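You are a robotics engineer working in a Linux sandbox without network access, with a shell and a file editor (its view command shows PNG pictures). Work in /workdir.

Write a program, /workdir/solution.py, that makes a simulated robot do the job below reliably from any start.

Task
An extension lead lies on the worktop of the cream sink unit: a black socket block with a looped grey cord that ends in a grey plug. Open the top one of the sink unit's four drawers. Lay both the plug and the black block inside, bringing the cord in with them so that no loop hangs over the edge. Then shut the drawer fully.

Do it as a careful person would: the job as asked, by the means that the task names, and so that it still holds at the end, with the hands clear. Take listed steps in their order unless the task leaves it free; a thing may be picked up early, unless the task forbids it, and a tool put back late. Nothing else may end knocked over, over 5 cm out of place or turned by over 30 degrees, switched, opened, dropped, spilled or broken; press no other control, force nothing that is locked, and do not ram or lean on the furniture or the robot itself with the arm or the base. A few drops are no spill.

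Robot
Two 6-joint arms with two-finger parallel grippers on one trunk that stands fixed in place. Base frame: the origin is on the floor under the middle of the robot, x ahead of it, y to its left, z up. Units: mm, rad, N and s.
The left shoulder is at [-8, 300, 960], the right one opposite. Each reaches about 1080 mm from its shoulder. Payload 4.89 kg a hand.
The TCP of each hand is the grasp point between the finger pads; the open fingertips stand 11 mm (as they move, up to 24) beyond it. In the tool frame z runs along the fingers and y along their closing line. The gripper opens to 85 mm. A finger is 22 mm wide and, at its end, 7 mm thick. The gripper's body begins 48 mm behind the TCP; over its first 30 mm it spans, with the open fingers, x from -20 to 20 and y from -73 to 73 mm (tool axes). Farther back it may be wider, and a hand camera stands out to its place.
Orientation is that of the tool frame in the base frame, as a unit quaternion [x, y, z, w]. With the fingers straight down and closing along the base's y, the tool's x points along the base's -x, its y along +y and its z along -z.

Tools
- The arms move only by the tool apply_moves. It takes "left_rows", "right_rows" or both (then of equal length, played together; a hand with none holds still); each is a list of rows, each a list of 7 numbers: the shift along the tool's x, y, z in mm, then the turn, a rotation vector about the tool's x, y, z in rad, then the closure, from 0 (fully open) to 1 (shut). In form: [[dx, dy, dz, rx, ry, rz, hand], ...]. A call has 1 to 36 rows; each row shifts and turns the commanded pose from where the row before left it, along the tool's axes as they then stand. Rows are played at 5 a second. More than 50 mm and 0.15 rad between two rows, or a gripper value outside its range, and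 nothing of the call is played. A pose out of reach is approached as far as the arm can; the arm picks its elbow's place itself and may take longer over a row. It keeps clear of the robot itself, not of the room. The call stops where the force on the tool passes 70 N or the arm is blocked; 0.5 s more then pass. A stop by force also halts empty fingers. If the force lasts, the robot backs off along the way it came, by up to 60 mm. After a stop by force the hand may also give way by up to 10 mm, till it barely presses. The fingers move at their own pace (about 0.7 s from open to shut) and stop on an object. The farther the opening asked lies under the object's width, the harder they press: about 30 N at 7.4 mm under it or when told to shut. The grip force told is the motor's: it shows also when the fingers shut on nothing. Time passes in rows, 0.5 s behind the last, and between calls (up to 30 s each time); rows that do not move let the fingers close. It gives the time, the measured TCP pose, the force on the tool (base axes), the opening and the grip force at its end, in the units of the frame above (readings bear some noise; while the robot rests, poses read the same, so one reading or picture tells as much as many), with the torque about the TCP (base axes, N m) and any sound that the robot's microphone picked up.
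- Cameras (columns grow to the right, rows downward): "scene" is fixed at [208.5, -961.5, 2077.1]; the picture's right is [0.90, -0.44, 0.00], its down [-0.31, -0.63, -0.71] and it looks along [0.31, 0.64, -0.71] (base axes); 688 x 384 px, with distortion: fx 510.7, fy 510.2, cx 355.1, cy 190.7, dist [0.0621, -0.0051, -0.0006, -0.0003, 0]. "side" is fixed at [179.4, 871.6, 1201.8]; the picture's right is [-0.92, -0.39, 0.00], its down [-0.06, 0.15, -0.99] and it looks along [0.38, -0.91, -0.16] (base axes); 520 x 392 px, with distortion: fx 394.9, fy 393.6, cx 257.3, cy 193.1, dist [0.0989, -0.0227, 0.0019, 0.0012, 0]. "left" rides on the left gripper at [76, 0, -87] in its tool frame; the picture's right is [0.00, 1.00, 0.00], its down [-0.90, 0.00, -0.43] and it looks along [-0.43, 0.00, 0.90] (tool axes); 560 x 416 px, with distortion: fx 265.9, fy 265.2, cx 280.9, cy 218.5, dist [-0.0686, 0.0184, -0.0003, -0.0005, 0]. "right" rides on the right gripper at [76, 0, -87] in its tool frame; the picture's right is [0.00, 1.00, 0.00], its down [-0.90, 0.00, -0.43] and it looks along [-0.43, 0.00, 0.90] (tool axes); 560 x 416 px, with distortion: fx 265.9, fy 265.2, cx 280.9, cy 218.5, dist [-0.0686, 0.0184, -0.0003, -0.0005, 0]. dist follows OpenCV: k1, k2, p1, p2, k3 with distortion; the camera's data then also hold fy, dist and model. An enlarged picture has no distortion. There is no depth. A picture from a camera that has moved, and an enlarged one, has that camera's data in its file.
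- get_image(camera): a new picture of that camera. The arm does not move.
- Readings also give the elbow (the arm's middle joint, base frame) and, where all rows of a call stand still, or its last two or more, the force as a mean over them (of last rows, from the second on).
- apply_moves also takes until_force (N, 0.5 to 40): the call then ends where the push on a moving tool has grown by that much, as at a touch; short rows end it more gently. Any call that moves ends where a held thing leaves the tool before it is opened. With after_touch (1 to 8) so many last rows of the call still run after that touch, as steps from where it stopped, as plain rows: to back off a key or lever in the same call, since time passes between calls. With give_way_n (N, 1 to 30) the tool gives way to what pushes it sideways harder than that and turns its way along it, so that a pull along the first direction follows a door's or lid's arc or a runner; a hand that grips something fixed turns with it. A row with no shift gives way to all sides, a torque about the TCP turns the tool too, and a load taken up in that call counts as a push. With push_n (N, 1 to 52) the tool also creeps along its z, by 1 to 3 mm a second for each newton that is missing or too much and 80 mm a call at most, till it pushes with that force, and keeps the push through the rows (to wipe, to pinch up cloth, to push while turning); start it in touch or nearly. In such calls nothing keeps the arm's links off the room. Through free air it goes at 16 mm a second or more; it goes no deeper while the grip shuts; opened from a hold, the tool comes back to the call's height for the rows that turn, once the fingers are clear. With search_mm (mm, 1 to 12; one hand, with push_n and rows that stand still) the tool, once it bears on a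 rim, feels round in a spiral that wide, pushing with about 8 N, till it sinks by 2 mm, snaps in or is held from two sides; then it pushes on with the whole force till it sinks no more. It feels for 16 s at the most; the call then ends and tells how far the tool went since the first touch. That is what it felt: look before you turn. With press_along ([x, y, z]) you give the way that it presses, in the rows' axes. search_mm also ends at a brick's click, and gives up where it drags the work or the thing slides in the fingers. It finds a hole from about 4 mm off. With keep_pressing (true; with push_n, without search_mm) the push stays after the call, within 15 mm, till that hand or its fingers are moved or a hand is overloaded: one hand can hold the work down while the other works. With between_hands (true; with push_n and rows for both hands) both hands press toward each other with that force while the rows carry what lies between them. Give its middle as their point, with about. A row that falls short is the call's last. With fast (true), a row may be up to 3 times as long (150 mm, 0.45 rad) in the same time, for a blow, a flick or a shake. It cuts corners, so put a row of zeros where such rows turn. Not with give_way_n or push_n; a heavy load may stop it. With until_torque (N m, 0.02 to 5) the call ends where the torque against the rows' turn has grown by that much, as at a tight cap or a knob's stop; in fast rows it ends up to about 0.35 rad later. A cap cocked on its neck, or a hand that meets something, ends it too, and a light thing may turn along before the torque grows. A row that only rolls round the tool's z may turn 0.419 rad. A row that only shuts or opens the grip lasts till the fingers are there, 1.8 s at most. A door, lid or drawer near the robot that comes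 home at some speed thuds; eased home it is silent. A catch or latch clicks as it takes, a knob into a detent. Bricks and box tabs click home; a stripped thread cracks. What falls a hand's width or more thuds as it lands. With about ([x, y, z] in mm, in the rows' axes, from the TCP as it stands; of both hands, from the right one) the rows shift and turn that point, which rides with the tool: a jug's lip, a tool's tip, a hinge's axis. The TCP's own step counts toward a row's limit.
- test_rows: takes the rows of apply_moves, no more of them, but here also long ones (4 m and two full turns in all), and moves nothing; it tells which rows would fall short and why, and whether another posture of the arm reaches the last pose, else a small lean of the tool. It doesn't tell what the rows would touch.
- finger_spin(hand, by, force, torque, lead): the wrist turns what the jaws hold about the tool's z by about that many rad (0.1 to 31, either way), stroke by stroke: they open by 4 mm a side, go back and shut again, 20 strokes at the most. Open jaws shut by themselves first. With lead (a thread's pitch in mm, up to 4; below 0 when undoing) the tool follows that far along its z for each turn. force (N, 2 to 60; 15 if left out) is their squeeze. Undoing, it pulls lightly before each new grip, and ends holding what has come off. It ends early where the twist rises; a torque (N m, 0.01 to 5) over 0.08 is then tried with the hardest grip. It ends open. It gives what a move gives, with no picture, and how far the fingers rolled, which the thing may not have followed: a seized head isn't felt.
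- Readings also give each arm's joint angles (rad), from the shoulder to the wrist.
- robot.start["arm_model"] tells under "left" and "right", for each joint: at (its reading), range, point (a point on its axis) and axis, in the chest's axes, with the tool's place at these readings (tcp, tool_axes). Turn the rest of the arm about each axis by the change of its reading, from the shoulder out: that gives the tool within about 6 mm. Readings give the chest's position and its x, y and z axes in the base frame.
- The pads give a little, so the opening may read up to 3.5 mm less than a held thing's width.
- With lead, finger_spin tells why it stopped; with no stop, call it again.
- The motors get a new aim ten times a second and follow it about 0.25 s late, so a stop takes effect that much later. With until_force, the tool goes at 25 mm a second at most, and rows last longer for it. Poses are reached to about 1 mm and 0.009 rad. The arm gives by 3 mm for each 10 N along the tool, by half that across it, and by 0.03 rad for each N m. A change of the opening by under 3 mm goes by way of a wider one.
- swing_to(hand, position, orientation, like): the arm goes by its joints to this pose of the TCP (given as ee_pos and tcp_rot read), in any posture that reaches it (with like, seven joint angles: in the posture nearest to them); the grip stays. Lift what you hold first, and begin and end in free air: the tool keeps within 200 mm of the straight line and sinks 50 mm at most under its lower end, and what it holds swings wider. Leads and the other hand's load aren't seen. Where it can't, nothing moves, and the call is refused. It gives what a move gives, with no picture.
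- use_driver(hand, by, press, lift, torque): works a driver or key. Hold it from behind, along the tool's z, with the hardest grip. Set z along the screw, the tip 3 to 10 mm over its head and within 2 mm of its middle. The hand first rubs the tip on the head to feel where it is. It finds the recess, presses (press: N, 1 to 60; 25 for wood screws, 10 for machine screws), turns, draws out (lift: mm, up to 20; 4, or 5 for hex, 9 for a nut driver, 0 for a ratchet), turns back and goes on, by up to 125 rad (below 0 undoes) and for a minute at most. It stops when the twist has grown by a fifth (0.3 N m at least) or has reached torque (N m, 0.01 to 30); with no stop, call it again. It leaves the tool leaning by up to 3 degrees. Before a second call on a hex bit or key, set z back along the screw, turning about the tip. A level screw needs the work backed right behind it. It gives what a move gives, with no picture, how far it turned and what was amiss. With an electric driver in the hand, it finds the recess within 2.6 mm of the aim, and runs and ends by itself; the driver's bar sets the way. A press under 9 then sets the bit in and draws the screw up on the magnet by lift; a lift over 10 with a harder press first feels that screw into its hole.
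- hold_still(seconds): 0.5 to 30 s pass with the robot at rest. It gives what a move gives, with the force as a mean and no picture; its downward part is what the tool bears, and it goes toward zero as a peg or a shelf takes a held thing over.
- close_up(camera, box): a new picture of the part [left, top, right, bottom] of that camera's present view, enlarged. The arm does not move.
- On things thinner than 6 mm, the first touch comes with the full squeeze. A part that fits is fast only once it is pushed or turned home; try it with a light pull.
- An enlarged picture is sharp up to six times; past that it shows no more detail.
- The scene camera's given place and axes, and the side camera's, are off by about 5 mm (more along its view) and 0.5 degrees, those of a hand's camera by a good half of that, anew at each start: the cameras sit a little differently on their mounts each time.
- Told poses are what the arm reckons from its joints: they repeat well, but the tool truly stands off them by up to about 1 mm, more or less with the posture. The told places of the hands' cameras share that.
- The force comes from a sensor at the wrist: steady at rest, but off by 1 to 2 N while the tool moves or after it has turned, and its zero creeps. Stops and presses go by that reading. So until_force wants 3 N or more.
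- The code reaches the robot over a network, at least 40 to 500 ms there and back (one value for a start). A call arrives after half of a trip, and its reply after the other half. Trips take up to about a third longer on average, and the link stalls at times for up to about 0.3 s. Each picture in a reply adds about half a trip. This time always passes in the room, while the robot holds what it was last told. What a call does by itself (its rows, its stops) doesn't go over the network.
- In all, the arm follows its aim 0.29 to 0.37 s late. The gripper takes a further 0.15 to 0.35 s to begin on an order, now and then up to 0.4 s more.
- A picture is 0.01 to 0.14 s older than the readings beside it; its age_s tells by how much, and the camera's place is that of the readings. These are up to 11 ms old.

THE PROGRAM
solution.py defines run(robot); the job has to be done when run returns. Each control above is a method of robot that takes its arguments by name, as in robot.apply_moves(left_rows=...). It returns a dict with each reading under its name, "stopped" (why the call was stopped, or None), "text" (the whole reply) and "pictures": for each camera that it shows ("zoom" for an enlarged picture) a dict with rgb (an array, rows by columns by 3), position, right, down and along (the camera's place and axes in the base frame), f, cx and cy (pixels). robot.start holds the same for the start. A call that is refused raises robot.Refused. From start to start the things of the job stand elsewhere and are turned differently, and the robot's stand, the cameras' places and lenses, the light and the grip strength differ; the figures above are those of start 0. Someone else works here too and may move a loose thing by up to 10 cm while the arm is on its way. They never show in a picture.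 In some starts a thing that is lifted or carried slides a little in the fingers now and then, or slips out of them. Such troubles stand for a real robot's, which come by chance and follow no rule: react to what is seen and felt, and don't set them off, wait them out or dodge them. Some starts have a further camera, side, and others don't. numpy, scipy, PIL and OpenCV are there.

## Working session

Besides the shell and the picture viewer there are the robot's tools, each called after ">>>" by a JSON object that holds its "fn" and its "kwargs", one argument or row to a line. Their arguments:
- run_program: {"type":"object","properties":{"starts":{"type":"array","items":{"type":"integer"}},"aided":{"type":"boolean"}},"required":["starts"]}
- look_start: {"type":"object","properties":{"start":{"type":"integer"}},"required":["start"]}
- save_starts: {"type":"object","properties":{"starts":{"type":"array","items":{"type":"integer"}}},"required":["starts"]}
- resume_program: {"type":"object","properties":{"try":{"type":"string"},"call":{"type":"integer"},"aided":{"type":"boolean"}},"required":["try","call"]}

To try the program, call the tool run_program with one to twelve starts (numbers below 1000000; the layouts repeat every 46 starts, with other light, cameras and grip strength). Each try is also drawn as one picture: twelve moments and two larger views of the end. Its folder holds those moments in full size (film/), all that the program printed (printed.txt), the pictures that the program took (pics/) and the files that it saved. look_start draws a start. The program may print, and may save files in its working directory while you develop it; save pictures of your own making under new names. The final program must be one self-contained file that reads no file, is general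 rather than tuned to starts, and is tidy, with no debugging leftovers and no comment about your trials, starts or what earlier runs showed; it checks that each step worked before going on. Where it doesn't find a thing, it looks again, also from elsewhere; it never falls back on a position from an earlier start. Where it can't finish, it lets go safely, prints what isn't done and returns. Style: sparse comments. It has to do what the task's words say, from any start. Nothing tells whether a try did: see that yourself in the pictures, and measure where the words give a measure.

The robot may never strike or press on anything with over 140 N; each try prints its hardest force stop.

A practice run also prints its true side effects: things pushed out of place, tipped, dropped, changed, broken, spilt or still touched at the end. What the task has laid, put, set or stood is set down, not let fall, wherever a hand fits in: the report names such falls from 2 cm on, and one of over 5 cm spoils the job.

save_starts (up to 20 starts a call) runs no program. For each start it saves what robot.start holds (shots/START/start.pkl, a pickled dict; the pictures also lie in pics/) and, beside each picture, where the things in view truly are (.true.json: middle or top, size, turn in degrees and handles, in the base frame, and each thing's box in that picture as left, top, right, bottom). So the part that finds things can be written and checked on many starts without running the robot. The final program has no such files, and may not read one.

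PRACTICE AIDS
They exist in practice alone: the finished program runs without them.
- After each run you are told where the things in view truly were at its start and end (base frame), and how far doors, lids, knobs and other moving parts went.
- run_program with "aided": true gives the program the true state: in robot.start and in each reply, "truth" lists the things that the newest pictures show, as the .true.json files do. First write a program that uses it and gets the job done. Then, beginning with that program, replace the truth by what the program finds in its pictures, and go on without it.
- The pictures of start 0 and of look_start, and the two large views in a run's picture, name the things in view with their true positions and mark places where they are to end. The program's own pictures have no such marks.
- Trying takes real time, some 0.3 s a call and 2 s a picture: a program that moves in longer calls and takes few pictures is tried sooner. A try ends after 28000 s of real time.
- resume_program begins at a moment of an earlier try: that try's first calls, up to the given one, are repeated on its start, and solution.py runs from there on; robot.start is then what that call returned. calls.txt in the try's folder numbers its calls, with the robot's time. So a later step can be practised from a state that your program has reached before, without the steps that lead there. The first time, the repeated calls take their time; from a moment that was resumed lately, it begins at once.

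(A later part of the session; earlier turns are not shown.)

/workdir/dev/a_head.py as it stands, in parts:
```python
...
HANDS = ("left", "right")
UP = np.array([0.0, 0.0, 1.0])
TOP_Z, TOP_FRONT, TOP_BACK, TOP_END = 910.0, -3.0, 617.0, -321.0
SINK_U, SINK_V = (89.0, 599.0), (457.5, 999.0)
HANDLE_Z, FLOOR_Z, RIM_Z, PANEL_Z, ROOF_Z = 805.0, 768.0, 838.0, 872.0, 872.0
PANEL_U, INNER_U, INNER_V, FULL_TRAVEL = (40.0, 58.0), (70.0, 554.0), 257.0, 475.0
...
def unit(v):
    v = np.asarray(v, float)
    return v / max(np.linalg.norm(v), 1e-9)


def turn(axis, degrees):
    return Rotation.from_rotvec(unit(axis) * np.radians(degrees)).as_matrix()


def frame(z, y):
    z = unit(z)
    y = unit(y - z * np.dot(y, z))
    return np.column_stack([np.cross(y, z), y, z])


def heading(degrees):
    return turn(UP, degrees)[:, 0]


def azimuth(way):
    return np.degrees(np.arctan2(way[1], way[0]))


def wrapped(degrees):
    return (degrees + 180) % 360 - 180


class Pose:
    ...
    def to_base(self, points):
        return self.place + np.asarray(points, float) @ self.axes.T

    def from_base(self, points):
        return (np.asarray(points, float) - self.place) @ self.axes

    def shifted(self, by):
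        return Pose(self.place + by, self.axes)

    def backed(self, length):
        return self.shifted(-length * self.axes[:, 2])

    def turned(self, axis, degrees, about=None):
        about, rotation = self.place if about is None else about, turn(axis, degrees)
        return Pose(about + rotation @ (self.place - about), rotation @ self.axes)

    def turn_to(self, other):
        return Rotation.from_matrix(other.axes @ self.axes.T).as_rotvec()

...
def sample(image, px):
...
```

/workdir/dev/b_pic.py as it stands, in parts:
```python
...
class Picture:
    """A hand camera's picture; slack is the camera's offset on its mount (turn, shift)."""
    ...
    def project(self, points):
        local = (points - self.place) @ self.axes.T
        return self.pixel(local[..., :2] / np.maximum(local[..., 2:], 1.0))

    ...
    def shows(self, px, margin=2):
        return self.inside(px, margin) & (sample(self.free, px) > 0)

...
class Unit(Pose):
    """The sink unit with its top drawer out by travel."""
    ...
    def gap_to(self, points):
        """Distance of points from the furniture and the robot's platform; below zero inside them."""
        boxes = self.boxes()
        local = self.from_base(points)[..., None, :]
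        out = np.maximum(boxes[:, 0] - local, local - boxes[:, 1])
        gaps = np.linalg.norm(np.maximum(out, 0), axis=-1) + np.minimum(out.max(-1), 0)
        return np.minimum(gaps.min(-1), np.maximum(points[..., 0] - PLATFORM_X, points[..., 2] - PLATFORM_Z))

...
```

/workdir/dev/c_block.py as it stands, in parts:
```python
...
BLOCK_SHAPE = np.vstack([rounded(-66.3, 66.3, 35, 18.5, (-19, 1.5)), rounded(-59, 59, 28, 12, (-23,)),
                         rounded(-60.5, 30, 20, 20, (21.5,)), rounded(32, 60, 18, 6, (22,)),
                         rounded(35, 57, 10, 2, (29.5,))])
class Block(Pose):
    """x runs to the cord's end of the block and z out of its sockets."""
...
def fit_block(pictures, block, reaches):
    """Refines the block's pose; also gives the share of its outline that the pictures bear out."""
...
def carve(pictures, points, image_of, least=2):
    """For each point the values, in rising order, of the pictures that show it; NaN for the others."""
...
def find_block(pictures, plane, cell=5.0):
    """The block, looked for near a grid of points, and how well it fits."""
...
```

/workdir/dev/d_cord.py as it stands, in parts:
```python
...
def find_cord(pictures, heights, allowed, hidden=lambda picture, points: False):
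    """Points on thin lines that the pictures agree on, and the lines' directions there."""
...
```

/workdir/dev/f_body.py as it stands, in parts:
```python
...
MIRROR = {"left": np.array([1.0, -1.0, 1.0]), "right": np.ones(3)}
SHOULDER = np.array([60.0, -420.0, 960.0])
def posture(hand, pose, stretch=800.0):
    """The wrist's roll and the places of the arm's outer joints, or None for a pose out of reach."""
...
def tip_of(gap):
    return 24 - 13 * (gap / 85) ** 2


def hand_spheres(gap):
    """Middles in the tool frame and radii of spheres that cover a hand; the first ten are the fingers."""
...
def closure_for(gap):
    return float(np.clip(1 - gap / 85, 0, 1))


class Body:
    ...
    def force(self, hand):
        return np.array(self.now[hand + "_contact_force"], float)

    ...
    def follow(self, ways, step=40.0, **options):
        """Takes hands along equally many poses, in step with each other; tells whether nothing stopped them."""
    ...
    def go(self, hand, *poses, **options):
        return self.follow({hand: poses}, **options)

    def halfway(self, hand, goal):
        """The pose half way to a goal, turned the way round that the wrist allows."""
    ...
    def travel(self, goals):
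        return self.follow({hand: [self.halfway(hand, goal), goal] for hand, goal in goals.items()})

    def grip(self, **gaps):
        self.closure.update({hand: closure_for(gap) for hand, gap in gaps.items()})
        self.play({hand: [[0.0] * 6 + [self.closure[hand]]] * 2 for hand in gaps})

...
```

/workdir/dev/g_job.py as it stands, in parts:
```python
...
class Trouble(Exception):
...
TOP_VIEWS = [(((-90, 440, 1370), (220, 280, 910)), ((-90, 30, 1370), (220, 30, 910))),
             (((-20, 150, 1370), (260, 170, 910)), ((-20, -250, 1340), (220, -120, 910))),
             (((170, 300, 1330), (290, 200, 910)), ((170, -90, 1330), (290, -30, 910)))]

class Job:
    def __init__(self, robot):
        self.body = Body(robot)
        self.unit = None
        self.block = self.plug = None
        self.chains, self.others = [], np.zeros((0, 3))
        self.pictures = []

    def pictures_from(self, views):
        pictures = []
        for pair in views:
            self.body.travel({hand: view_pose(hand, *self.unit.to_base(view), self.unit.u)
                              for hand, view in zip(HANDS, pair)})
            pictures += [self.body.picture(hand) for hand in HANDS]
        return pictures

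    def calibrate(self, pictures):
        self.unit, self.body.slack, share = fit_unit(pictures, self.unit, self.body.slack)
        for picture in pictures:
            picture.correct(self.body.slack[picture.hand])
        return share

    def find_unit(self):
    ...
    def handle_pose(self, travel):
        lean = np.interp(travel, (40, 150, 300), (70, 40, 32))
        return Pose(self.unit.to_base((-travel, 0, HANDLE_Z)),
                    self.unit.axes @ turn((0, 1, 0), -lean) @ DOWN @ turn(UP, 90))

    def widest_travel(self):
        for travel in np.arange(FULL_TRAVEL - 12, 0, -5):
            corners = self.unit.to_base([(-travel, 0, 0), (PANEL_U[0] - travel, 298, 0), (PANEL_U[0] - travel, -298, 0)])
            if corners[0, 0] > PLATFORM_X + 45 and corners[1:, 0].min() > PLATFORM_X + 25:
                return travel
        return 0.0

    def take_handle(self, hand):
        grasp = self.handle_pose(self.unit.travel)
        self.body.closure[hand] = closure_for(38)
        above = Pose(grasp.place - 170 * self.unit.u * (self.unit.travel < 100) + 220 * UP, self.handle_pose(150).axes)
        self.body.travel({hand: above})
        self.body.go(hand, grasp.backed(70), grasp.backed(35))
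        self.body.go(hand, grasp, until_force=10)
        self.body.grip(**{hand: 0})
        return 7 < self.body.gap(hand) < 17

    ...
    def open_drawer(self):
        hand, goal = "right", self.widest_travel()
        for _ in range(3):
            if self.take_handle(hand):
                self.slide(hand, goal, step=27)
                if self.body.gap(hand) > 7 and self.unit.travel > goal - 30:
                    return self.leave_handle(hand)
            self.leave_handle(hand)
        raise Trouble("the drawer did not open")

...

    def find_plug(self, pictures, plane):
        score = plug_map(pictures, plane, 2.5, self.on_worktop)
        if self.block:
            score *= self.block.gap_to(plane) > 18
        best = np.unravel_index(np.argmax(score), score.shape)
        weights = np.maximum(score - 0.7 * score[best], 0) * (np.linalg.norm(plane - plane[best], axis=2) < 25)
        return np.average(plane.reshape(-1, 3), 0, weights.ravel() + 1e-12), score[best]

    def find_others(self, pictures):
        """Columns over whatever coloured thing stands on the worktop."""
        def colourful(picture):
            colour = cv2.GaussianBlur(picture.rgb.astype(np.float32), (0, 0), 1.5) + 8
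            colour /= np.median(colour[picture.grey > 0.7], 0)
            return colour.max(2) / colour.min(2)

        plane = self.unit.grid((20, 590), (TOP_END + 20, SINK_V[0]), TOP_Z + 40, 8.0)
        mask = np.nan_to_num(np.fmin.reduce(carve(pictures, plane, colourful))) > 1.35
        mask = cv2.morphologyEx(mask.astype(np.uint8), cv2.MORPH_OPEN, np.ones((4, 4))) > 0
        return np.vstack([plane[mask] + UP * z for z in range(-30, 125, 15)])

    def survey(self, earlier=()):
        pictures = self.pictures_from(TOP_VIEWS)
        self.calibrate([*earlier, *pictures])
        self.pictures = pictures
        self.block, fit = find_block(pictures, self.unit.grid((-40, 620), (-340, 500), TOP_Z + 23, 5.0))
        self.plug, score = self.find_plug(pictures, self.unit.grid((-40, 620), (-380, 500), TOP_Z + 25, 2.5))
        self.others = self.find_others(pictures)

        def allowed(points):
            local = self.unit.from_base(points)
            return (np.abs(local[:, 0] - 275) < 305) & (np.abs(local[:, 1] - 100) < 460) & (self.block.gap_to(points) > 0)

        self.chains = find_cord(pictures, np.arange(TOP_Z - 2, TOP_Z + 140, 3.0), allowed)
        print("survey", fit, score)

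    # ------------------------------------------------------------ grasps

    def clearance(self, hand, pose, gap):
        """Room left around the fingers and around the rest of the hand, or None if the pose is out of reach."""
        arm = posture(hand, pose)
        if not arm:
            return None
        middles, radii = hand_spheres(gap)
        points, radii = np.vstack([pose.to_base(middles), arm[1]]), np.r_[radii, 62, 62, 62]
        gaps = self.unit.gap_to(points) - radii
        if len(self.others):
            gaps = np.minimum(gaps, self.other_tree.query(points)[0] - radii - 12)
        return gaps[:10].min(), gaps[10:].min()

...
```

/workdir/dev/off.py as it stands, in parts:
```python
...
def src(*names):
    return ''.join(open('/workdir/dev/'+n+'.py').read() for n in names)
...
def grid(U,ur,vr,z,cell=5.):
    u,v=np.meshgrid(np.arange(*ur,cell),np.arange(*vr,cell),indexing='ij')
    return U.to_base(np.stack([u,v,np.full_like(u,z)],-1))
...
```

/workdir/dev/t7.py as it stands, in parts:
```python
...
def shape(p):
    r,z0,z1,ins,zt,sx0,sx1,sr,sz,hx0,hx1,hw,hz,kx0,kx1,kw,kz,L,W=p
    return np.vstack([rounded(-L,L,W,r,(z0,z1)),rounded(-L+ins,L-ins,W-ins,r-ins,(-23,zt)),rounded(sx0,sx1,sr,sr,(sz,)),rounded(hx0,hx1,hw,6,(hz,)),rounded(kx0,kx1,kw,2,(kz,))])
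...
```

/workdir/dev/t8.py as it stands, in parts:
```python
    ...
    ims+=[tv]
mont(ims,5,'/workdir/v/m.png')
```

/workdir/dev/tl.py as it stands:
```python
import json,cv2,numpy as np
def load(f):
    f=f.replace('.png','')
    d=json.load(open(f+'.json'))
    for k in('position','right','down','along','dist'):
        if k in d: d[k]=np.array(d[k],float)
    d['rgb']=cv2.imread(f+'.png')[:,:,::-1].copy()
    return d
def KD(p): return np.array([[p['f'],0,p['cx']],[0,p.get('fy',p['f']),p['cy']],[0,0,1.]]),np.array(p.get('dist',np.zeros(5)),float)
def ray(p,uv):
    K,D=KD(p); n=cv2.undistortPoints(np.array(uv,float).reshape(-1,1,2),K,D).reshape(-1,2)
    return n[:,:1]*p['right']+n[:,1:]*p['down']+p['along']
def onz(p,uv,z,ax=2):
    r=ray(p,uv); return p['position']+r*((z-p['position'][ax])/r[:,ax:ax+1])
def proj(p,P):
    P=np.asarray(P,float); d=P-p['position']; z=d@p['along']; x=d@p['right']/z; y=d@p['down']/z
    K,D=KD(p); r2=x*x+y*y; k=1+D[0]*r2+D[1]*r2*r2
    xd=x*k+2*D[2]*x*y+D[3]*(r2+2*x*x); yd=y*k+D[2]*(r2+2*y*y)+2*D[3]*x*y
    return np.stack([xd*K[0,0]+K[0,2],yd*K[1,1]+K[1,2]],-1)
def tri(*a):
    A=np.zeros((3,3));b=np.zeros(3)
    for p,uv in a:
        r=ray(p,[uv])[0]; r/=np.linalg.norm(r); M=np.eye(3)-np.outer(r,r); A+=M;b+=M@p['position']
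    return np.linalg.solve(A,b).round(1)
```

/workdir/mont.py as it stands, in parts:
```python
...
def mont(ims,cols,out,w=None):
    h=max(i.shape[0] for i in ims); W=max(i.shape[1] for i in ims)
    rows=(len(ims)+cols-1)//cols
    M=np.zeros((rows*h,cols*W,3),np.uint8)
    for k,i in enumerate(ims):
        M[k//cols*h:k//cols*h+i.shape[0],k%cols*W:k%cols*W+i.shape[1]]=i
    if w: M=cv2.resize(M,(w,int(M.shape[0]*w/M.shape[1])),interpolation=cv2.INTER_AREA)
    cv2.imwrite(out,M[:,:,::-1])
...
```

```bash
cd /workdir/dev; cat > t13.py <<'E'
from off import *
exec(src('a_head','b_pic','c_block','d_cord','e_plug','f_body','g_job'))
np.set_printoptions(precision=0,suppress=True,linewidth=200)
S=pickle.load(open('scenes.pkl','rb'))
for i in (0,1,12,15,23,24,30,33,39,5,6,41):
    J=Job.__new__(Job); s=S[i]; J.unit=Unit(*s[0],s[1]); J.block=Block(s[2],s[3])
    print(i,s[0],'block',J.block.place,azimuth(J.block.axes[:,0]).round(),[np.linalg.norm((J.block.place-SHOULDER*MIRROR[h])[:2]).round() for h in HANDS])
    for h in HANDS:
        out=[]
        for k in (0,50,100,150,200,300,s[1]):
            p=J.handle_pose(k); m=MIRROR[h]; z=p.axes[:,2]*m; w=p.place*m-242*z-SHOULDER; r=np.hypot(*w[:2]); o=heading(azimuth(w)-np.degrees(np.arcsin(min(1,134/r))))
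            a=posture(h,p); out.append('%d/%.2f/%s'%(r,z@[-o[1],o[0],0],'%d'%a[0] if a else '--'))
        print('   ',h,*out)
E
python3 t13.py
```

```text
0 [ 681. -138.    0.] block [976. 109. 938.] -2.0 [np.float64(968.0), np.float64(1058.0)]
    left 683/-0.65/-71 657/-0.67/-67 646/-0.60/-56 641/-0.48/-49 622/-0.47/-45 590/-0.45/-36 559/-0.51/-19
    right 483/-0.31/96 447/-0.34/98 430/-0.31/103 422/-0.25/108 392/-0.26/111 340/-0.28/-- 282/-0.44/--
1 [ 680. -139.    0.] block [820. 176. 940.] -69.0 [np.float64(798.0), np.float64(966.0)]
    left 683/-0.65/-71 658/-0.67/-67 647/-0.60/-56 641/-0.48/-48 622/-0.48/-44 591/-0.45/-36 561/-0.51/-19
    right 481/-0.31/96 445/-0.34/98 428/-0.31/103 420/-0.25/108 390/-0.26/110 339/-0.28/-- 281/-0.44/--
12 [ 580. -139.    0.] block [736. 258. 934.] 73.0 [np.float64(695.0), np.float64(958.0)]
    left 631/-0.72/-67 611/-0.74/-62 602/-0.66/-49 599/-0.53/-41 585/-0.52/-36 567/-0.49/-26 560/-0.51/-19
    right 405/-0.39/98 373/-0.43/101 359/-0.39/108 352/-0.32/114 329/-0.34/-- 294/-0.37/-- 281/-0.44/--
15 [ 580. -139.    0.] block [737. 105. 933.] -38.0 [np.float64(747.0), np.float64(857.0)]
    left 631/-0.72/-67 611/-0.74/-62 602/-0.66/-49 599/-0.53/-41 585/-0.52/-36 566/-0.49/-26 560/-0.51/-19
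    right 405/-0.39/98 373/-0.43/101 359/-0.40/108 353/-0.32/114 329/-0.34/-- 295/-0.37/-- 282/-0.44/--
23 [ 629. -290.   -0.] block [ 742. -193.  933.] 33.0 [np.float64(917.0), np.float64(719.0)]
    left 787/-0.76/-64 768/-0.78/-58 760/-0.69/-45 756/-0.55/-37 743/-0.54/-33 723/-0.49/-25 709/-0.52/-15
    right 365/0.01/89 323/0.01/89 303/0.01/89 294/0.01/-- 257/0.01/-- 192/0.01/-- 133/0.11/--
24 [862.  30.  45.] block [858. 303. 936.] -46.0 [np.float64(806.0), np.float64(1077.0)]
    left 845/-0.91/-34 842/-0.91/-25 842/-0.80/-14 842/-0.64/-10 844/-0.60/-6 853/-0.53/0 894/-0.52/12
    right 702/0.49/78 660/0.51/75 640/0.46/67 630/0.37/61 592/0.37/58 519/0.36/51 384/0.46/33
30 [728. 111.   0.] block [894. 343. 955.] 158.0 [np.float64(838.0), np.float64(1130.0)]
    left 538/-0.33/-82 502/-0.36/-80 485/-0.32/-75 477/-0.26/-70 446/-0.27/-68 392/-0.28/-61 320/-0.41/--
    right 689/-0.59/105 661/-0.61/108 648/-0.55/118 642/-0.44/125 619/-0.44/129 581/-0.42/137 534/-0.49/153
33 [ 781. -139.    0.] block [877. 126. 950.] -104.0 [np.float64(868.0), np.float64(983.0)]
    left 745/-0.58/-74 716/-0.60/-71 703/-0.54/-62 696/-0.43/-55 672/-0.43/-51 631/-0.41/-44 574/-0.47/-30
    right 567/-0.26/95 528/-0.28/96 509/-0.25/100 501/-0.20/104 467/-0.21/106 405/-0.22/111 308/-0.34/--
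39 [932. -42.  45.] block [790. 228. 933.] 58.0 [np.float64(754.0), np.float64(976.0)]
    left 945/-0.92/-- 943/-0.91/-- 943/-0.80/-- 943/-0.64/-- 945/-0.60/-- 954/-0.53/-- 991/-0.52/--
    right 743/0.59/74 703/0.60/71 685/0.54/61 675/0.44/54 640/0.43/51 574/0.41/43 456/0.49/26
5 [680. -40.  -0.] block [1026.   62.  951.] 56.0 [np.float64(1030.0), np.float64(1080.0)]
    left 604/-0.56/-75 576/-0.59/-72 563/-0.53/-62 557/-0.43/-55 535/-0.43/-51 498/-0.42/-42 460/-0.50/-23
    right 546/-0.47/101 514/-0.50/103 500/-0.45/111 493/-0.37/117 468/-0.37/121 426/-0.37/130 381/-0.48/151
6 [ 781. -140.   -0.] block [1075.  224.  932.] 95.0 [np.float64(1034.0), np.float64(1203.0)]
    left 746/-0.58/-74 716/-0.60/-71 703/-0.54/-62 696/-0.43/-55 673/-0.43/-51 631/-0.41/-44 574/-0.47/-30
    right 567/-0.26/95 528/-0.28/96 509/-0.25/100 501/-0.20/104 467/-0.21/106 405/-0.22/111 308/-0.34/--
41 [680. -39.   0.] block [1127.   60.  938.] -117.0 [np.float64(1126.0), np.float64(1170.0)]
    left 603/-0.56/-75 575/-0.59/-72 562/-0.53/-62 556/-0.43/-55 534/-0.43/-51 497/-0.42/-42 460/-0.50/-23
    right 546/-0.47/101 514/-0.50/103 500/-0.45/111 493/-0.37/117 468/-0.37/121 426/-0.37/130 381/-0.48/151
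```

```bash
cd /workdir/dev; cat > e_plug.py <<'E'


# ---------------------------------------------------------------- the plug

PLUG_CELL = 2.5


def disc(radius):
    return cv2.getStructuringElement(cv2.MORPH_ELLIPSE, (2 * int(radius / PLUG_CELL) + 1,) * 2)


def darkness(pictures, plane, on_ground):
    """For a level grid, how grey it looks against the light ground in all pictures; NaN where unseen."""
    darks = [np.full(plane.shape[:2], np.nan)]
    for picture in pictures:
        px = picture.project(plane)
        ground = on_ground(picture, plane) & picture.shows(px)
        if not ground.any():
            continue
        view = cv2.GaussianBlur(sample(picture.log, px), (0, 0), 0.8)
        colour = cv2.GaussianBlur(sample(picture.rgb, px).astype(np.float32), (0, 0), 1.5) + 5
        nearest = ndimage.distance_transform_edt(~ground, return_distances=False, return_indices=True)
        around = np.where(ground, view, cv2.dilate(np.where(ground, view, -9), disc(30))[tuple(nearest)])
        around = cv2.morphologyEx(around.astype(np.float32), cv2.MORPH_CLOSE, disc(40))
        coloured = cv2.dilate((colour[..., 1] > 1.35 * colour[..., 0]).astype(np.uint8), disc(8))
        dark = np.clip((around - view - 0.03) / 0.17, 0, 1) * (view > -1.35) * (coloured == 0)
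        darks.append(np.where(ground, dark, np.nan))
    count = np.isfinite(darks).sum(0)
    return np.where(count >= 2, (np.fmin.reduce(darks) + np.nansum(darks, 0) / np.maximum(count, 1)) / 2, np.nan)


def find_plug(pictures, plane, on_ground, allowed=1.0):
    """The middle of the most plug-like patch, how plug-like it is, and the way that the cord leaves it."""
    dark = darkness(pictures, plane, on_ground)
    known = np.isfinite(dark).astype(np.float32)
    thick = cv2.morphologyEx(np.nan_to_num(dark, nan=1).astype(np.float32), cv2.MORPH_OPEN, disc(12.5))

    def mean_in(inner, outer, least):
        radius = np.hypot(*np.mgrid[-20:21, -20:21]) * PLUG_CELL
        kernel = ((radius >= inner) & (radius <= outer)).astype(np.float32)
        total, area = (cv2.filter2D(image, -1, kernel / kernel.sum(), borderType=cv2.BORDER_CONSTANT)
                       for image in (thick * known, known))
        return total / np.maximum(area, least)

    score = (mean_in(0, 17, 0.5) - 0.8 * mean_in(30, 45, 0.2)) * allowed
    best = np.unravel_index(np.argmax(score), score.shape)
    weights = np.maximum(score - 0.7 * score[best], 0) * (np.linalg.norm(plane - plane[best], axis=2) < 25)
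    place = np.average(plane.reshape(-1, 3), 0, weights.ravel() + 1e-12)
    out = plane - place
    radius, angle = np.linalg.norm(out, axis=2), np.degrees(np.arctan2(out[..., 1], out[..., 0]))
    spokes = [np.prod([0.1 + np.nan_to_num(dark)[(np.abs(radius - r) < 3) & (np.abs(wrapped(angle - a)) < 12)].sum()
                       / max(1, ((np.abs(radius - r) < 3) & (np.abs(wrapped(angle - a)) < 12)).sum())
                       for r in (24, 30, 36)]) for a in range(0, 360, 10)]
    return Pose(place, turn(UP, 10 * np.argmax(spokes))), score[best]
E
python3 - <<'E'
s=open('e_plug.py').read()
a=s.index("    out = plane - place"); 
s=s[:a]+'''    spokes = np.array([[place + r * heading(a) for r in (22, 28, 34, 40)] for a in range(0, 360, 10)])
    along = np.nan_to_num(dark).ravel()[cKDTree(plane.reshape(-1, 3)).query(spokes)[1]]
    along = ndimage.gaussian_filter1d(np.prod(along + 0.15, 1), 1.0, mode="wrap")
    return Pose(place, turn(UP, 10 * np.argmax(along))), score[best]
'''
open('e_plug.py','w').write(s)
E
cat > t9.py <<'E'
from off import *
exec(src('a_head','b_pic','c_block','d_cord','e_plug','f_body','g_job'))
from_plug=find_plug
cal=pickle.load(open('cal.pkl','rb')); S=pickle.load(open('scenes.pkl','rb'))
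out=[]
for i in range(46):
    T,P=survey(i); J=Job.__new__(Job); s=S[i]; J.unit=Unit(*s[0],s[1]); J.block=Block(s[2],s[3])
    pics=[Picture(p,n,cal[i][1][n]) for n,p in P[4:] if n in HANDS]
    pl=J.unit.grid((-40,620),(-380,500),935,2.5)
    p,sc=find_plug(pics,pl,J.on_worktop,J.block.gap_to(pl)>18); t=T['extension plug']
    out.append('%d:%d/%d'%(i,np.linalg.norm((p.place-t['centre'])[:2]),wrapped(azimuth(p.axes[:,0])-t['yaw'])))
print(*out)
E
python3 t9.py
```

```text
0:4/12 1:4/-4 2:3/-5 3:6/2 4:10/60 5:4/-7 6:3/-7 7:1/4 8:3/1 9:5/5 10:4/0 11:4/79 12:6/7 13:5/4 14:1/3 15:2/-1 16:3/15 17:2/-1 18:3/1 19:2/5 20:3/-128 21:9/-23 22:8/29 23:4/4 24:7/27 25:4/8 26:3/1 27:4/1 28:6/22 29:3/-2 30:12/-25 31:6/-90 32:2/9 33:3/-2 34:3/-140 35:3/-9 36:1/-8 37:2/0 38:3/5 39:4/-4 40:3/-8 41:37/12 42:2/-4 43:24/88 44:2/-8 45:5/5
```

```bash
cd /workdir/dev; cat > f2_plan.py <<'E'


# ---------------------------------------------------------------- grasps and places

class Grasp:
    def __init__(self, cost, pose, gap, width):
        self.cost, self.pose, self.gap, self.width = cost, pose, gap, width


def tool_axes(line, slant, lean):
    """Both ways to point the fingers down, closing along a level line that is slanted, leaning about that line."""
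    line = unit(line * [1, 1, 0])
    tilt = turn(np.cross(line, UP), slant) @ turn(line, lean)
    return [tilt @ frame(-UP, flip * line) for flip in (1, -1)]


LEANS = (0, 12, -12, 24, -24, 36, -36, 48, -48)


def block_grasps(block):
    """Grasps across the block's width and, where it lies on its side, across its sockets."""
    _, y, z = block.axes.T
    spots = []
    if abs(z[2]) > 0.75:
        spots += [(abs(along) / 20 + rise / 10, (along, 0, -10 + np.sign(z[2]) * (2 + rise)), y, 85, 72)
                  for along in (0, -12, 12, -24, 24, -36) for rise in (0, 5, 10)]
    if abs(y[2]) > 0.55:
        spots += [(abs(along) / 20 + rise / 15, (along, np.sign(y[2]) * rise, 0), z, 66, 46)
                  for along in (8, -38) for rise in (8, 14, 20)]
    for cost, local, line, gap, width in spots:
        slant = np.degrees(np.arcsin(line[2]))
        for skew in (0, 8, -8, 16, -16):
            for lean in LEANS:
                for axes in tool_axes(line, slant + skew, lean):
                    yield Grasp(cost + abs(lean) / 15 + (skew / 11) ** 2 + abs(slant + skew) / 25,
                                Pose(block.to_base(local), axes), gap, width)


def plug_grasps(plug):
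    for spin in (0, 15, -15, 30, -30, 45, -45):
        for slant in (0, 10, -10, 20, -20):
            for lean in LEANS:
                for axes in tool_axes(turn(UP, spin) @ plug.axes[:, 1], slant, lean):
                    for rise in (0, 5):
                        yield Grasp((spin / 25) ** 2 + abs(lean) / 30 + (slant / 14) ** 2 + rise / 6,
                                    Pose(plug.place + UP * (rise - 1), axes), 70, 40)


def cord_in_way(grasp, cord):
    local = grasp.pose.from_base(cord)
    x, y, z = np.abs(local[:, 0]), np.abs(local[:, 1]), local[:, 2]
    fingers = (x < 17) & (y < grasp.gap / 2 + 13) & (y > grasp.width / 2 - 10) & (z < tip_of(grasp.width) + 3)
    return fingers.sum() + 0.2 * ((x < 25) & (y < 75) & (z < -45)).sum()


def arm_spheres(hand, pose, gap):
    arm = posture(hand, pose)
    if not arm:
        return None
    middles, radii = hand_spheres(gap)
    return np.vstack([pose.to_base(middles), arm[1]]), np.r_[radii, 62, 62, 62]


def hands_apart(poses):
    """The gap between the two arms at these poses; below zero if one is out of reach."""
    one, other = (arm_spheres(hand, poses[hand], 70) for hand in HANDS)
    if not one or not other:
        return -1.0
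    return (np.linalg.norm(one[0][:, None] - other[0], axis=2) - one[1][:, None] - other[1]).min()


def gathered(block, plug, cord, span, side):
    """Where the cord will roughly lie, seen from the block with x to the plug, once the ends are span apart.

    Also gives how far the block and the plug should turn so that the cord bows to that side.
    """
    apart = np.linalg.norm((plug - block)[:2])
    local = (cord - block * [1, 1, 0]) @ turn(UP, azimuth(plug - block))
    if span >= apart:
        return local, 0.0, 0.0
    between = (np.abs(local[:, 0] / apart - 0.55) < 0.25)
    bow = side * np.median(local[between, 1]) if between.any() else 0.0
    new_bow = np.sqrt(bow ** 2 + 3 * (apart ** 2 - span ** 2) / 16)
    swing = side * np.degrees(np.arctan(4 * new_bow / span) - np.arctan(4 * bow / apart))
    share = np.clip(local[:, 0] / apart, 0, 1)
    bent = local + np.outer(share, (span - apart, 0, 0)) + np.outer(np.sin(np.pi * share), (0, side * (new_bow - bow), 0))
    near = np.clip((190 - np.linalg.norm(local[:, :2], axis=1)) / 80, 0, 1)[:, None]
    return near * local @ turn(UP, -0.5 * swing) + (1 - near) * bent, 0.5 * swing, -swing


def layouts(sink_unit, block, plug, cord):
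    """Ways to lay the lead in the drawer, best first: cost, places and turns of both ends, and the cord."""
    apart, now = np.linalg.norm((plug - block.place)[:2]), azimuth(plug - block.place)
    body = block.to_base(BLOCK_SHAPE[:48:4])
    front, options = sink_unit.front, []
    u, v = (k.ravel() for k in np.meshgrid(np.arange(front + 50, -70, 15), np.arange(-60, 200, 15)))
    for span in sorted({min(apart, limit) for limit in (260, 320, 380)}):
        for side in (1, -1) if span < apart else (1,):
            local, block_turn, plug_turn = gathered(block.place, plug, cord, span, side)
            own = (body - block.place * [1, 1, 0]) @ turn(UP, now - block_turn)
            for way in range(-150, -29, 10):
                rotation = turn(UP, way)

                def outside(points, margin, back):
                    points = points @ rotation.T
                    du, dv = u[:, None] + points[:, 0], v[:, None] + points[:, 1]
                    return np.maximum(np.maximum(front + margin - du, du - back), np.abs(dv) - INNER_V + margin).clip(0)

                cost = (outside(local, 25, INNER_U[1] - sink_unit.travel - 10) ** 2).sum(1) / 15000
                cost += outside(local, -300, -30).max(1) / 150 + outside(own, 45, -70).max(1) / 25
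                cost += outside(np.array([(span, 0, 0)]), 85, -110)[:, 0] / 25
                cost += 100 * (outside(own, 12, -30).max(1) + outside(np.array([(span, 0, 0)]), 50, -70)[:, 0] > 0)
                whole = wrapped(way + sink_unit.pose[2] - now)
                cost += (whole / 80) ** 2 + (abs(plug_turn) / 80) ** 2 + ((way + 90) / 60) ** 2
                for k in np.argsort(cost)[:40:8]:
                    at = Pose(sink_unit.to_base((u[k], v[k], 0)), sink_unit.axes @ rotation)
                    options.append((cost[k], {"left": (at.place, whole + block_turn),
                                              "right": (at.to_base((span, 0, 0)), whole + plug_turn)}, at.to_base(local)))
    return sorted(options, key=lambda option: option[0])
E
python3 - <<'E'
s=open('g_job.py').read()
s=s[:s.index("    def find_plug(self")]+'''    def find_others(self, pictures):
        """Columns over whatever coloured thing stands on the worktop."""
        def colourful(picture):
            colour = cv2.GaussianBlur(picture.rgb.astype(np.float32), (0, 0), 1.5) + 8
            colour /= np.median(colour[picture.grey > 0.7], 0)
            return colour.max(2) / colour.min(2)

        plane = self.unit.grid((20, 590), (TOP_END + 20, SINK_V[0]), TOP_Z + 40, 8.0)
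        values = carve(pictures, plane, colourful)
        mask = (values > 1.35).sum(0) > 0.6 * np.isfinite(values).sum(0)
        mask = cv2.morphologyEx(mask.astype(np.uint8), cv2.MORPH_OPEN, np.ones((4, 4))) > 0
        return np.vstack([plane[mask] + UP * z for z in range(-30, 125, 15)] + [[(0, 0, -1000)]])

    def survey(self, earlier=()):
        pictures = self.pictures_from(TOP_VIEWS)
        self.calibrate([*earlier, *pictures])
        self.pictures = pictures
        self.block, fit = find_block(pictures, self.unit.grid((-40, 620), (-340, 500), TOP_Z + 23, 5.0))
        plane = self.unit.grid((-40, 620), (-380, 500), TOP_Z + 25, PLUG_CELL)
        self.plug, score = find_plug(pictures, plane, self.on_worktop, self.block.gap_to(plane) > 18)
        self.others = cKDTree(self.find_others(pictures))

        def allowed(points):
            local = self.unit.from_base(points)
            return ((np.abs(local[:, 0] - 265) < 285) & (np.abs(local[:, 1] - 70) < 420)
                    & (self.block.gap_to(points) > 0) & (self.others.query(points, distance_upper_bound=20)[0] > 12))

        self.chains = find_cord(pictures, np.arange(TOP_Z - 2, TOP_Z + 140, 3.0), allowed)
        self.cord = np.vstack(self.chains + [self.block.place, self.plug.place])
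        note("survey", self, fit=fit, score=score)

    # ------------------------------------------------------------ planning

    def fits(self, hand, pose, gap, margin=8.0):
        spheres = arm_spheres(hand, pose, gap)
        if not spheres:
            return False
        points, radii = spheres
        gaps = np.minimum(self.unit.gap_to(points), self.others.query(points)[0] - 12) - radii
        return gaps[:10].min() > 1.5 and gaps[10:].min() > margin

    def best_grasps(self, hand, grasps, count=24):
        grasps = [grasp for grasp in grasps if posture(hand, grasp.pose)]
        for grasp in grasps:
            grasp.cost += 0.7 * cord_in_way(grasp, self.cord)
        good = []
        for grasp in sorted(grasps, key=lambda grasp: grasp.cost):
            stages = ((0, grasp.gap), (0, grasp.width), (50, grasp.gap), (HOVER, grasp.gap))
            twins = sum(np.linalg.norm(grasp.pose.turn_to(other.pose)) < 0.1 for other in good)
            if twins < 2 and all(self.fits(hand, grasp.pose.backed(back), gap) for back, gap in stages):
                good.append(grasp)
                if len(good) == count:
                    break
        return good

    def set_down_pose(self, hand, grasp, thing, place, spin):
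        """Cost and pose of the hand that sets a thing down at a place in the drawer, turned by spin."""
        start = posture(hand, grasp.pose)[0]
        pose = grasp.pose.turned(UP, spin, thing.place).shifted((place - thing.place) * [1, 1, 0] + UP * (FLOOR_Z - TOP_Z))
        upright = np.cross(pose.axes[:, 2], -UP)
        lean = np.degrees(np.arcsin(np.linalg.norm(upright)))
        if grasp.width == 40:
            options = [(abs(more) / 40 + abs(lean - back) / 60, pose.turned(upright + 1e-6, back).turned(UP, more))
                       for back in (lean, lean / 2) for more in (0, 20, -20, 40, -40)]
        else:
            skew = np.degrees(np.arcsin(np.dot(np.cross(grasp.pose.axes[:, 1], self.pad_line(grasp)), grasp.pose.axes[:, 0])))
            pose = pose.turned(pose.axes[:, 0], skew)
            options = [(abs(more) / 25, pose.turned(UP, more)) for more in (0, 12, -12, 25, -25)]
        for cost, pose in sorted(options, key=lambda option: option[0]):
            if (self.fits(hand, pose, min(grasp.width + 16, 85)) and self.fits(hand, pose.shifted(60 * UP), grasp.gap)
                    and abs(posture(hand, pose)[0] - start) < 180):
                return cost, pose
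        return None

    def pad_line(self, grasp):
        """The block's axis that the closing fingers line up with."""
        along = self.block.axes.T @ grasp.pose.axes[:, 1]
        return self.block.axes[:, np.argmax(np.abs(along))] * np.sign(along[np.argmax(np.abs(along))])

    def plan(self, grasps):
        """The cheapest pair of grasps together with where the hands set the ends down and where the cord goes."""
        things = {"left": self.block, "right": self.plug}
        best = None
        for cost, ends, cord in layouts(self.unit, self.block, self.plug.place, self.cord)[:60]:
            if best and cost + sum(grasps[hand][0].cost for hand in grasps) > best[0]:
                break
            options = {}
            for hand in grasps:
                found = [(grasp, self.set_down_pose(hand, grasp, things[hand], *ends[hand])) for grasp in grasps[hand]]
                options[hand] = sorted(((grasp.cost + down[0], grasp, down[1]) for grasp, down in found if down),
                                       key=lambda option: option[0])[:6]
            for left in options["left"]:
                for right in options["right"]:
                    total = cost + left[0] + right[0]
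                    if (not best or total < best[0]) and all(hands_apart(dict(zip(HANDS, poses))) > 20 for poses in (
                            (left[1].pose, right[1].pose), (left[1].pose.backed(HOVER), right[1].pose.backed(HOVER)),
                            (left[2], right[2]))):
                        best = total, {"left": left[1], "right": right[1]}, {"left": left[2], "right": right[2]}, cord
        return best

    def feed_in(self, downs, cord):
        """Poses over the drawer that tip the cord's far part in ahead of the hands, under the worktop's edge."""
        middle = np.mean([pose.place for pose in downs.values()], 0)
        length = max(np.sort((cord - middle) @ self.unit.u)[-3:].mean() + 40, 150)
        room = TOP_FRONT - self.unit.from_base(middle)[0] - 10

        def tipped(degrees, back, z):
            return {hand: pose.turned(self.unit.v, degrees, middle).shifted(UP * (z - middle[2]) - back * self.unit.u)
                    for hand, pose in downs.items()}

        for rise in (70, 130, 190, 250, 310):
            for share in (1.0, 0.6, 0.3):
                needed = length > room
                back = max(np.sqrt(max(length ** 2 - rise ** 2, 0)) - room, 0)
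                first = needed * share * min(np.degrees(np.arcsin(min((rise + 100) / length, 1))), 50)
                second = needed * share * np.degrees(np.arcsin(min(150 / length, 0.5)))
                stages = [tipped(0.5 * first, back, TOP_Z + rise), tipped(first, back, TOP_Z + rise),
                          tipped(second, 0, TOP_Z + 25), tipped(0.25 * second, 0, middle[2] + 45)]
                if all(hands_apart(stage) > 10 and all(self.fits(hand, stage[hand], 70) for hand in stage) for stage in stages):
                    note("feed", self, length=length, room=room, rise=rise, back=back, first=first, second=second)
                    return stages
        return [tipped(0, 0, TOP_Z + 70), tipped(0, 0, middle[2] + 45)]

    # ------------------------------------------------------------ carrying

    def close_look(self, grasps):
        """Brings the hands over their grasps and looks again; gives by how much each thing is off."""
        body = self.body
        body.closure.update({hand: 0.0 for hand in grasps})
        above = {}
        for hand, grasp in grasps.items():
            inward = unit((SHOULDER * MIRROR[hand] - grasp.pose.place) * [1, 1, 0])
            options = [grasp.pose.backed(HOVER).shifted(130 * UP + back * inward) for back in range(60, 300, 20)]
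            above[hand] = next((pose for pose in options if posture(hand, pose)), options[0])
        pictures = []
        for poses in (above, {hand: grasp.pose.backed(HOVER) for hand, grasp in grasps.items()}):
            body.travel(poses)
            pictures += [body.picture(hand) for hand in grasps]
        shifts = {}
        block, fit = fit_block(pictures + self.pictures, self.block, (6, 4, 4))
        near = fit_block([picture for picture in pictures if picture.hand == "left"], block, (4,))[1]
        shifts["left"] = block.place - self.block.place
        u, v, z = self.unit.from_base(self.plug.place)
        plug, score = find_plug(pictures, self.unit.grid((u - 120, u + 120), (v - 120, v + 120), z, PLUG_CELL),
                                self.on_worktop)
        shifts["right"] = plug.place - self.plug.place
        note("close", self, fit=fit, near=near, score=score, shifts=shifts, turn=np.degrees(self.block.turn_to(block)),
             spin=wrapped(azimuth(plug.axes[:, 0]) - azimuth(self.plug.axes[:, 0])), block=block, plug=plug)
        return block, plug

    def take(self, hand, grasp):
        body = self.body
        body.closure[hand] = closure_for(grasp.gap)
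        body.go(hand, grasp.pose.backed(HOVER - 15), grasp.pose.backed(50), step=25)
        body.go(hand, grasp.pose, step=20, until_force=7)
        short = np.linalg.norm(body.pose(hand).place - grasp.pose.place)
        body.grip(**{hand: 0})
        note("take", self, hand=hand, short=short, gap=body.gap(hand), want=grasp.width, force=body.force(hand))
        return abs(body.gap(hand) - grasp.width) < 14

    def carry(self):
        body = self.body
        grasps = {"left": self.best_grasps("left", block_grasps(self.block)),
                  "right": self.best_grasps("right", plug_grasps(self.plug))}
        plan = all(grasps.values()) and self.plan(grasps)
        if not plan:
            raise Trouble("no plan %s" % [len(k) for k in grasps.values()])
        _, grasps, downs, cord = plan
        note("plan", self, cost=plan[0], grasps=[(g.cost, g.width, np.degrees(np.arccos(-g.pose.axes[2, 2]))) for g in grasps.values()],
             downs=[self.unit.from_base(d.place) for d in downs.values()], _cord=cord)
        block, plug = self.close_look(grasps)
        spin = wrapped(azimuth(block.axes[:, 0]) - azimuth(self.block.axes[:, 0]))
        grasps["left"].pose = grasps["left"].pose.turned(UP, spin, self.block.place).shifted(block.place - self.block.place)
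        grasps["right"].pose = grasps["right"].pose.shifted(plug.place - self.plug.place)
        for hand in HANDS[::-1]:
            if not self.take(hand, grasps[hand]):
                raise Trouble("missed")
        stages = self.feed_in(downs, cord)
        lifted = {hand: body.pose(hand).shifted(40 * UP) for hand in HANDS}
        for hand in HANDS:
            inward = unit((SHOULDER * MIRROR[hand] - lifted[hand].place) * [1, 1, 0])
            lifted[hand] = lifted[hand].shifted(15 * inward)
        body.follow({hand: [lifted[hand]] for hand in HANDS}, step=12)
        note("lifted", self, pic=True)
        for stage in stages:
            body.follow({hand: [body.halfway(hand, stage[hand]), stage[hand]] for hand in HANDS}, step=25)
            note("stage", self, pic=True)
        body.follow({hand: [downs[hand].shifted(18 * UP)] for hand in HANDS}, step=12)
        for hand in HANDS:
            body.go(hand, downs[hand].shifted(-4 * UP), step=4, until_force=3)
            note("down", self, hand=hand, z=body.pose(hand).place[2] - downs[hand].place[2])
        body.grip(**{hand: min(grasps[hand].width + 16, 85) for hand in HANDS})
        body.follow({hand: [body.pose(hand).backed(45), body.pose(hand).backed(45).shifted(220 * UP)] for hand in HANDS}, step=25)
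        body.closure = {hand: 0.0 for hand in HANDS}

    def drawer_views(self):
        front = self.unit.front
        middle = front / 2
        return [(((front - 40, 240, 1170), (middle + 60, 90, 800)), ((front - 40, -140, 1170), (middle + 60, -60, 800))),
                (((middle - 40, 120, 1230), (middle - 10, 80, 800)), ((middle - 40, -300, 1200), (middle - 10, -100, 800))),
                (((20, 330, 1200), (middle, 110, 800)), ((20, -90, 1230), (middle, -60, 800)))]

    def run(self):
        first = self.find_unit()
        self.open_drawer()
        note("opened", self, travel=self.unit.travel)
        self.survey(first)
        self.carry()
        self.pictures = self.pictures_from(self.drawer_views())
        note("laid", self, pic=True)


def run(robot):
    try:
        Job(robot).run()
    except Trouble as trouble:
        print("Not done:", trouble)
'''
s=s.replace('''        hand, goal = "right", self.widest_travel()
''','''        goal = self.widest_travel()
        hand = self.handle_hand(goal)
''')
s=s.replace('''    def take_handle(self, hand):''','''    def handle_hand(self, travel):
        """The hand whose arm stays farthest from its limits along the drawer's way."""
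        def ease(hand):
            poses = [self.handle_pose(out).backed(back) for out in np.linspace(0, travel, 12) for back in (0, 70)]
            arms = [posture(hand, pose) for pose in poses]
            spans = [np.linalg.norm(arm[1][2] - SHOULDER * MIRROR[hand]) if arm else 0 for arm in arms]
            return sum(map(bool, arms)), min(min(spans) - 230, 800 - max(spans))

        return max(HANDS, key=ease)

    def take_handle(self, hand):''')
s=s.replace('''        self.chains, self.others = [], np.zeros((0, 3))
''','''        self.chains, self.cord, self.others = [], None, None
''')
s=s.replace('''class Job:''','''HOVER = 110.0


class Job:''')
open('g_job.py','w').write(s)
E
cat > z_dbg.py <<'E'


import pickle as _pickle, time as _time
np.set_printoptions(precision=1, suppress=True, linewidth=200)
_LOG = []
_T0 = _time.time()
def _fmt(v):
    if isinstance(v, (float, np.floating)): return '%.2f' % v
    if isinstance(v, Pose): return str(v.place)
    if isinstance(v, (list, tuple)): return '(' + ' '.join(map(_fmt, v)) + ')'
    if isinstance(v, dict): return ' '.join(k[0] + _fmt(x) for k, x in v.items())
    return str(v)
def note(what, job, pic=False, **kw):
    b = getattr(job, 'body', None)
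    if b is None:
        if VERBOSE: print(what, *[k + '=' + _fmt(v) for k, v in kw.items() if k[0] != '_'])
        return
    print('%5.1f/%4d' % (b.now['t'], _time.time() - _T0), what, *[k + '=' + _fmt(v) for k, v in kw.items() if k[0] != '_'],
          'gaps %.0f %.0f' % (b.gap('left'), b.gap('right')))
    def plain(v):
        if isinstance(v, Pose): return ('pose', v.place, v.axes)
        if isinstance(v, dict): return {k: plain(x) for k, x in v.items()}
        if isinstance(v, (list, tuple)): return [plain(x) for x in v]
        return v if isinstance(v, (np.ndarray, float, int, str, np.floating)) else None
    _LOG.append(dict(what=what, t=b.now['t'], unit=(job.unit.pose, job.unit.travel), slack=dict(b.slack), block=plain(job.block), plug=plain(job.plug),
                     chains=job.chains, kw=plain(kw), hands={h: plain(b.pose(h)) for h in HANDS}, truth=b.now.get('truth'), npic=len(_PICS),
                     pics=[getattr(p, 'n', None) for p in job.pictures]))
    _pickle.dump(_LOG, open('log.pkl', 'wb'))
    if pic and PICS:
        b.robot.get_image(camera='scene')
_PICS = []
_picture = Body.picture
def _numbered(self, hand):
    p = _picture(self, hand); p.n = len(_PICS); _PICS.append(hand)
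    np.save('free%03d.npy' % p.n, np.packbits(p.free))
    return p
Body.picture = _numbered
_play = Body.play
def _told(self, rows, **options):
    ok = _play(self, rows, **options)
    if not ok: print('   stopped:', self.now['stopped'], {h: (self.force(h), self.pose(h).place) for h in rows})
    return ok
Body.play = _told
VERBOSE = True
PICS = True
E
cat > build.sh <<'E'
#!/bin/sh
cd /workdir/dev; cat a_head.py b_pic.py c_block.py d_cord.py e_plug.py f_body.py f2_plan.py g_job.py z_dbg.py > ../solution.py; python3 -m py_compile ../solution.py
E
chmod +x build.sh; ./build.sh
cat >> off.py <<'E'
ALL=('a_head','b_pic','c_block','d_cord','e_plug','f_body','f2_plan','g_job','z_dbg')
E
cat > t12.py <<'E'
from off import *
exec(src(*ALL))
np.set_printoptions(precision=0,suppress=True,linewidth=200)
cal=pickle.load(open('cal.pkl','rb'))
if not os.path.exists('scenes2.pkl'):
    S={}; VERBOSE=False
    for i in range(46):
        T,P=survey(i); J=Job.__new__(Job); J.unit=Unit(*cal[i][0]); J.block=None
        pics=[Picture(p,n,cal[i][1][n]) for n,p in P[4:] if n in HANDS]
        J.pictures_from=lambda v:pics; J.calibrate=lambda p:1
        J.unit.travel=J.widest_travel(); J.survey()
        S[i]=(cal[i][0],J.unit.travel,J.block.place,J.block.axes,J.plug.place,J.plug.axes,J.chains,J.cord,J.others.data)
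    pickle.dump(S,open('scenes2.pkl','wb')); VERBOSE=True
S=pickle.load(open('scenes2.pkl','rb')); ims=[]; VERBOSE=False
for i in range(46):
    J=Job.__new__(Job); s=S[i]; U=J.unit=Unit(*s[0],s[1]); J.block=Block(s[2],s[3]); J.plug=Pose(s[4],s[5]); J.chains,J.cord=s[6:8]; J.others=cKDTree(s[8])
    t=time.time()
    def d(g): return 'c%.1f tilt%2.0f w%d'%(g.cost,np.degrees(np.arccos(-g.pose.axes[2,2])),g.width)
    G={'left':J.best_grasps('left',block_grasps(J.block)),'right':J.best_grasps('right',plug_grasps(J.plug))}
    plan=all(G.values()) and J.plan(G)
    im=np.full((330,250,3),40,np.uint8); px=lambda p:(int(130-U.from_base(p)[1]/3.5),int(180-U.from_base(p)[0]/3.5))
    cv2.rectangle(im,px(U.to_base((U.front,257,0))),px(U.to_base((U.front+484,-257,0))),(200,200,200)); cv2.line(im,px(U.to_base((0,500,0))),px(U.to_base((0,-320,0))),(100,100,255))
    for p in J.cord: cv2.circle(im,px(p),1,(120,120,120),-1)
    cv2.polylines(im,[np.array([px(p) for p in J.block.to_base(BLOCK_SHAPE[:24])])],True,(255,255,255)); cv2.circle(im,px(J.plug.place),5,(255,255,255))
    if plan:
        st=J.feed_in(plan[2],plan[3])
        for p in plan[3]: cv2.circle(im,px(p),1,(255,200,0),-1)
        for h in HANDS:
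            q=plan[2][h]; cv2.line(im,px(q.to_base((0,40,0))),px(q.to_base((0,-40,0))),(0,255,0),2); cv2.line(im,px(q.place),px(q.to_base((82,0,-99))),(255,0,0),1)
        print(i,J.handle_hand(s[1])[0],'%.1f'%plan[0],d(plan[1]['left']),'|',d(plan[1]['right']),len(st),'z%d'%st[0]['left'].place[2],'%.1fs'%(time.time()-t))
    else: print(i,'NO PLAN',[len(g) for g in G.values()],'%.1fs'%(time.time()-t))
    cv2.putText(im,str(i),(5,20),0,0.6,(255,255,0),1); ims.append(im)
mont(ims,8,'/workdir/v/m.png')
E
timeout 570 python3 t12.py
```

```text
0 l 6.8 c3.0 tilt24 w72 | c0.0 tilt 0 w40 4 z976 1.0s
1 l 5.3 c1.8 tilt 2 w72 | c0.0 tilt 0 w40 4 z983 0.8s
2 l 6.2 c2.7 tilt31 w46 | c0.4 tilt 0 w40 4 z1046 1.3s
3 l 12.7 c0.7 tilt 0 w72 | c0.4 tilt 0 w40 4 z1077 0.8s
4 l 5.0 c0.1 tilt 2 w72 | c4.4 tilt49 w40 4 z953 0.6s
5 NO PLAN [0, 7] 0.3s
6 NO PLAN [0, 24] 0.4s
7 l 10.4 c0.6 tilt 2 w72 | c0.4 tilt12 w40 4 z966 0.9s
8 r 15.2 c5.3 tilt41 w46 | c0.4 tilt12 w40 4 z1048 0.7s
9 l 14.9 c3.6 tilt11 w72 | c0.4 tilt12 w40 4 z964 1.0s
10 r 6.6 c2.6 tilt26 w72 | c0.0 tilt 0 w40 4 z983 1.3s
11 r 11.4 c0.6 tilt 2 w72 | c1.5 tilt24 w40 4 z986 0.8s
12 l 12.5 c0.5 tilt 0 w72 | c0.4 tilt12 w40 4 z1218 1.1s
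13 l 4.5 c0.6 tilt 2 w72 | c1.6 tilt48 w40 4 z991 1.0s
14 r 8.4 c1.3 tilt12 w72 | c1.6 tilt36 w40 4 z982 0.8s
15 l 5.8 c0.5 tilt 1 w72 | c1.2 tilt24 w40 4 z983 0.8s
16 l 5.7 c1.6 tilt24 w72 | c1.2 tilt36 w40 4 z978 0.6s
17 l 4.7 c1.7 tilt30 w72 | c1.3 tilt10 w40 4 z985 0.9s
18 l 6.0 c3.6 tilt24 w72 | c2.0 tilt48 w40 4 z983 0.7s
19 l 10.8 c2.5 tilt25 w72 | c7.1 tilt48 w40 4 z969 0.7s
20 l 10.5 c3.0 tilt36 w72 | c5.1 tilt48 w40 4 z975 0.7s
21 r 1.3 c0.6 tilt 3 w72 | c0.0 tilt 0 w40 4 z983 0.7s
22 l 9.5 c1.7 tilt24 w72 | c4.9 tilt 0 w40 4 z970 0.9s
23 l 9.5 c4.3 tilt14 w72 | c0.8 tilt24 w40 4 z999 1.4s
24 r 2.4 c0.2 tilt 6 w72 | c2.0 tilt48 w40 4 z984 1.1s
25 r 4.4 c1.3 tilt12 w72 | c2.5 tilt26 w40 4 z975 1.3s
26 l 9.4 c0.0 tilt 1 w72 | c6.2 tilt49 w40 4 z987 1.0s
27 l 6.3 c0.3 tilt 1 w72 | c0.0 tilt 0 w40 4 z987 1.3s
28 r 10.3 c1.4 tilt12 w72 | c0.4 tilt12 w40 4 z971 1.1s
29 l 4.0 c1.0 tilt13 w72 | c0.0 tilt 0 w40 4 z976 0.6s
30 r 3.7 c1.7 tilt12 w46 | c0.4 tilt12 w40 4 z980 0.5s
31 l 5.2 c1.4 tilt12 w72 | c1.6 tilt36 w40 4 z999 0.8s
32 r 3.9 c0.1 tilt 2 w72 | c0.4 tilt 0 w40 4 z942 0.6s
33 l 2.7 c0.8 tilt 7 w72 | c1.1 tilt 0 w40 4 z990 0.7s
34 r 2.2 c0.0 tilt 1 w72 | c1.6 tilt12 w40 4 z975 0.7s
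35 r 2.6 c1.3 tilt12 w72 | c1.2 tilt36 w40 4 z977 0.8s
36 NO PLAN [0, 0] 0.2s
37 l 9.2 c1.3 tilt12 w72 | c6.3 tilt48 w40 4 z972 0.7s
38 l 16.1 c3.2 tilt 6 w46 | c0.8 tilt12 w40 4 z984 0.5s
39 r 8.0 c0.5 tilt 1 w72 | c2.0 tilt48 w40 2 z977 0.9s
40 l 2.6 c0.6 tilt 2 w72 | c1.2 tilt24 w40 4 z982 0.8s
41 NO PLAN [0, 24] 0.5s
42 r 24.2 c0.5 tilt 1 w72 | c1.2 tilt24 w40 4 z986 0.8s
43 l 11.1 c1.8 tilt12 w46 | c2.3 tilt36 w40 4 z1069 0.4s
44 r 10.4 c0.2 tilt 5 w72 | c0.0 tilt 0 w40 4 z975 0.7s
45 r 12.4 c0.9 tilt22 w72 | c0.0 tilt 0 w40 4 z989 0.7s
```

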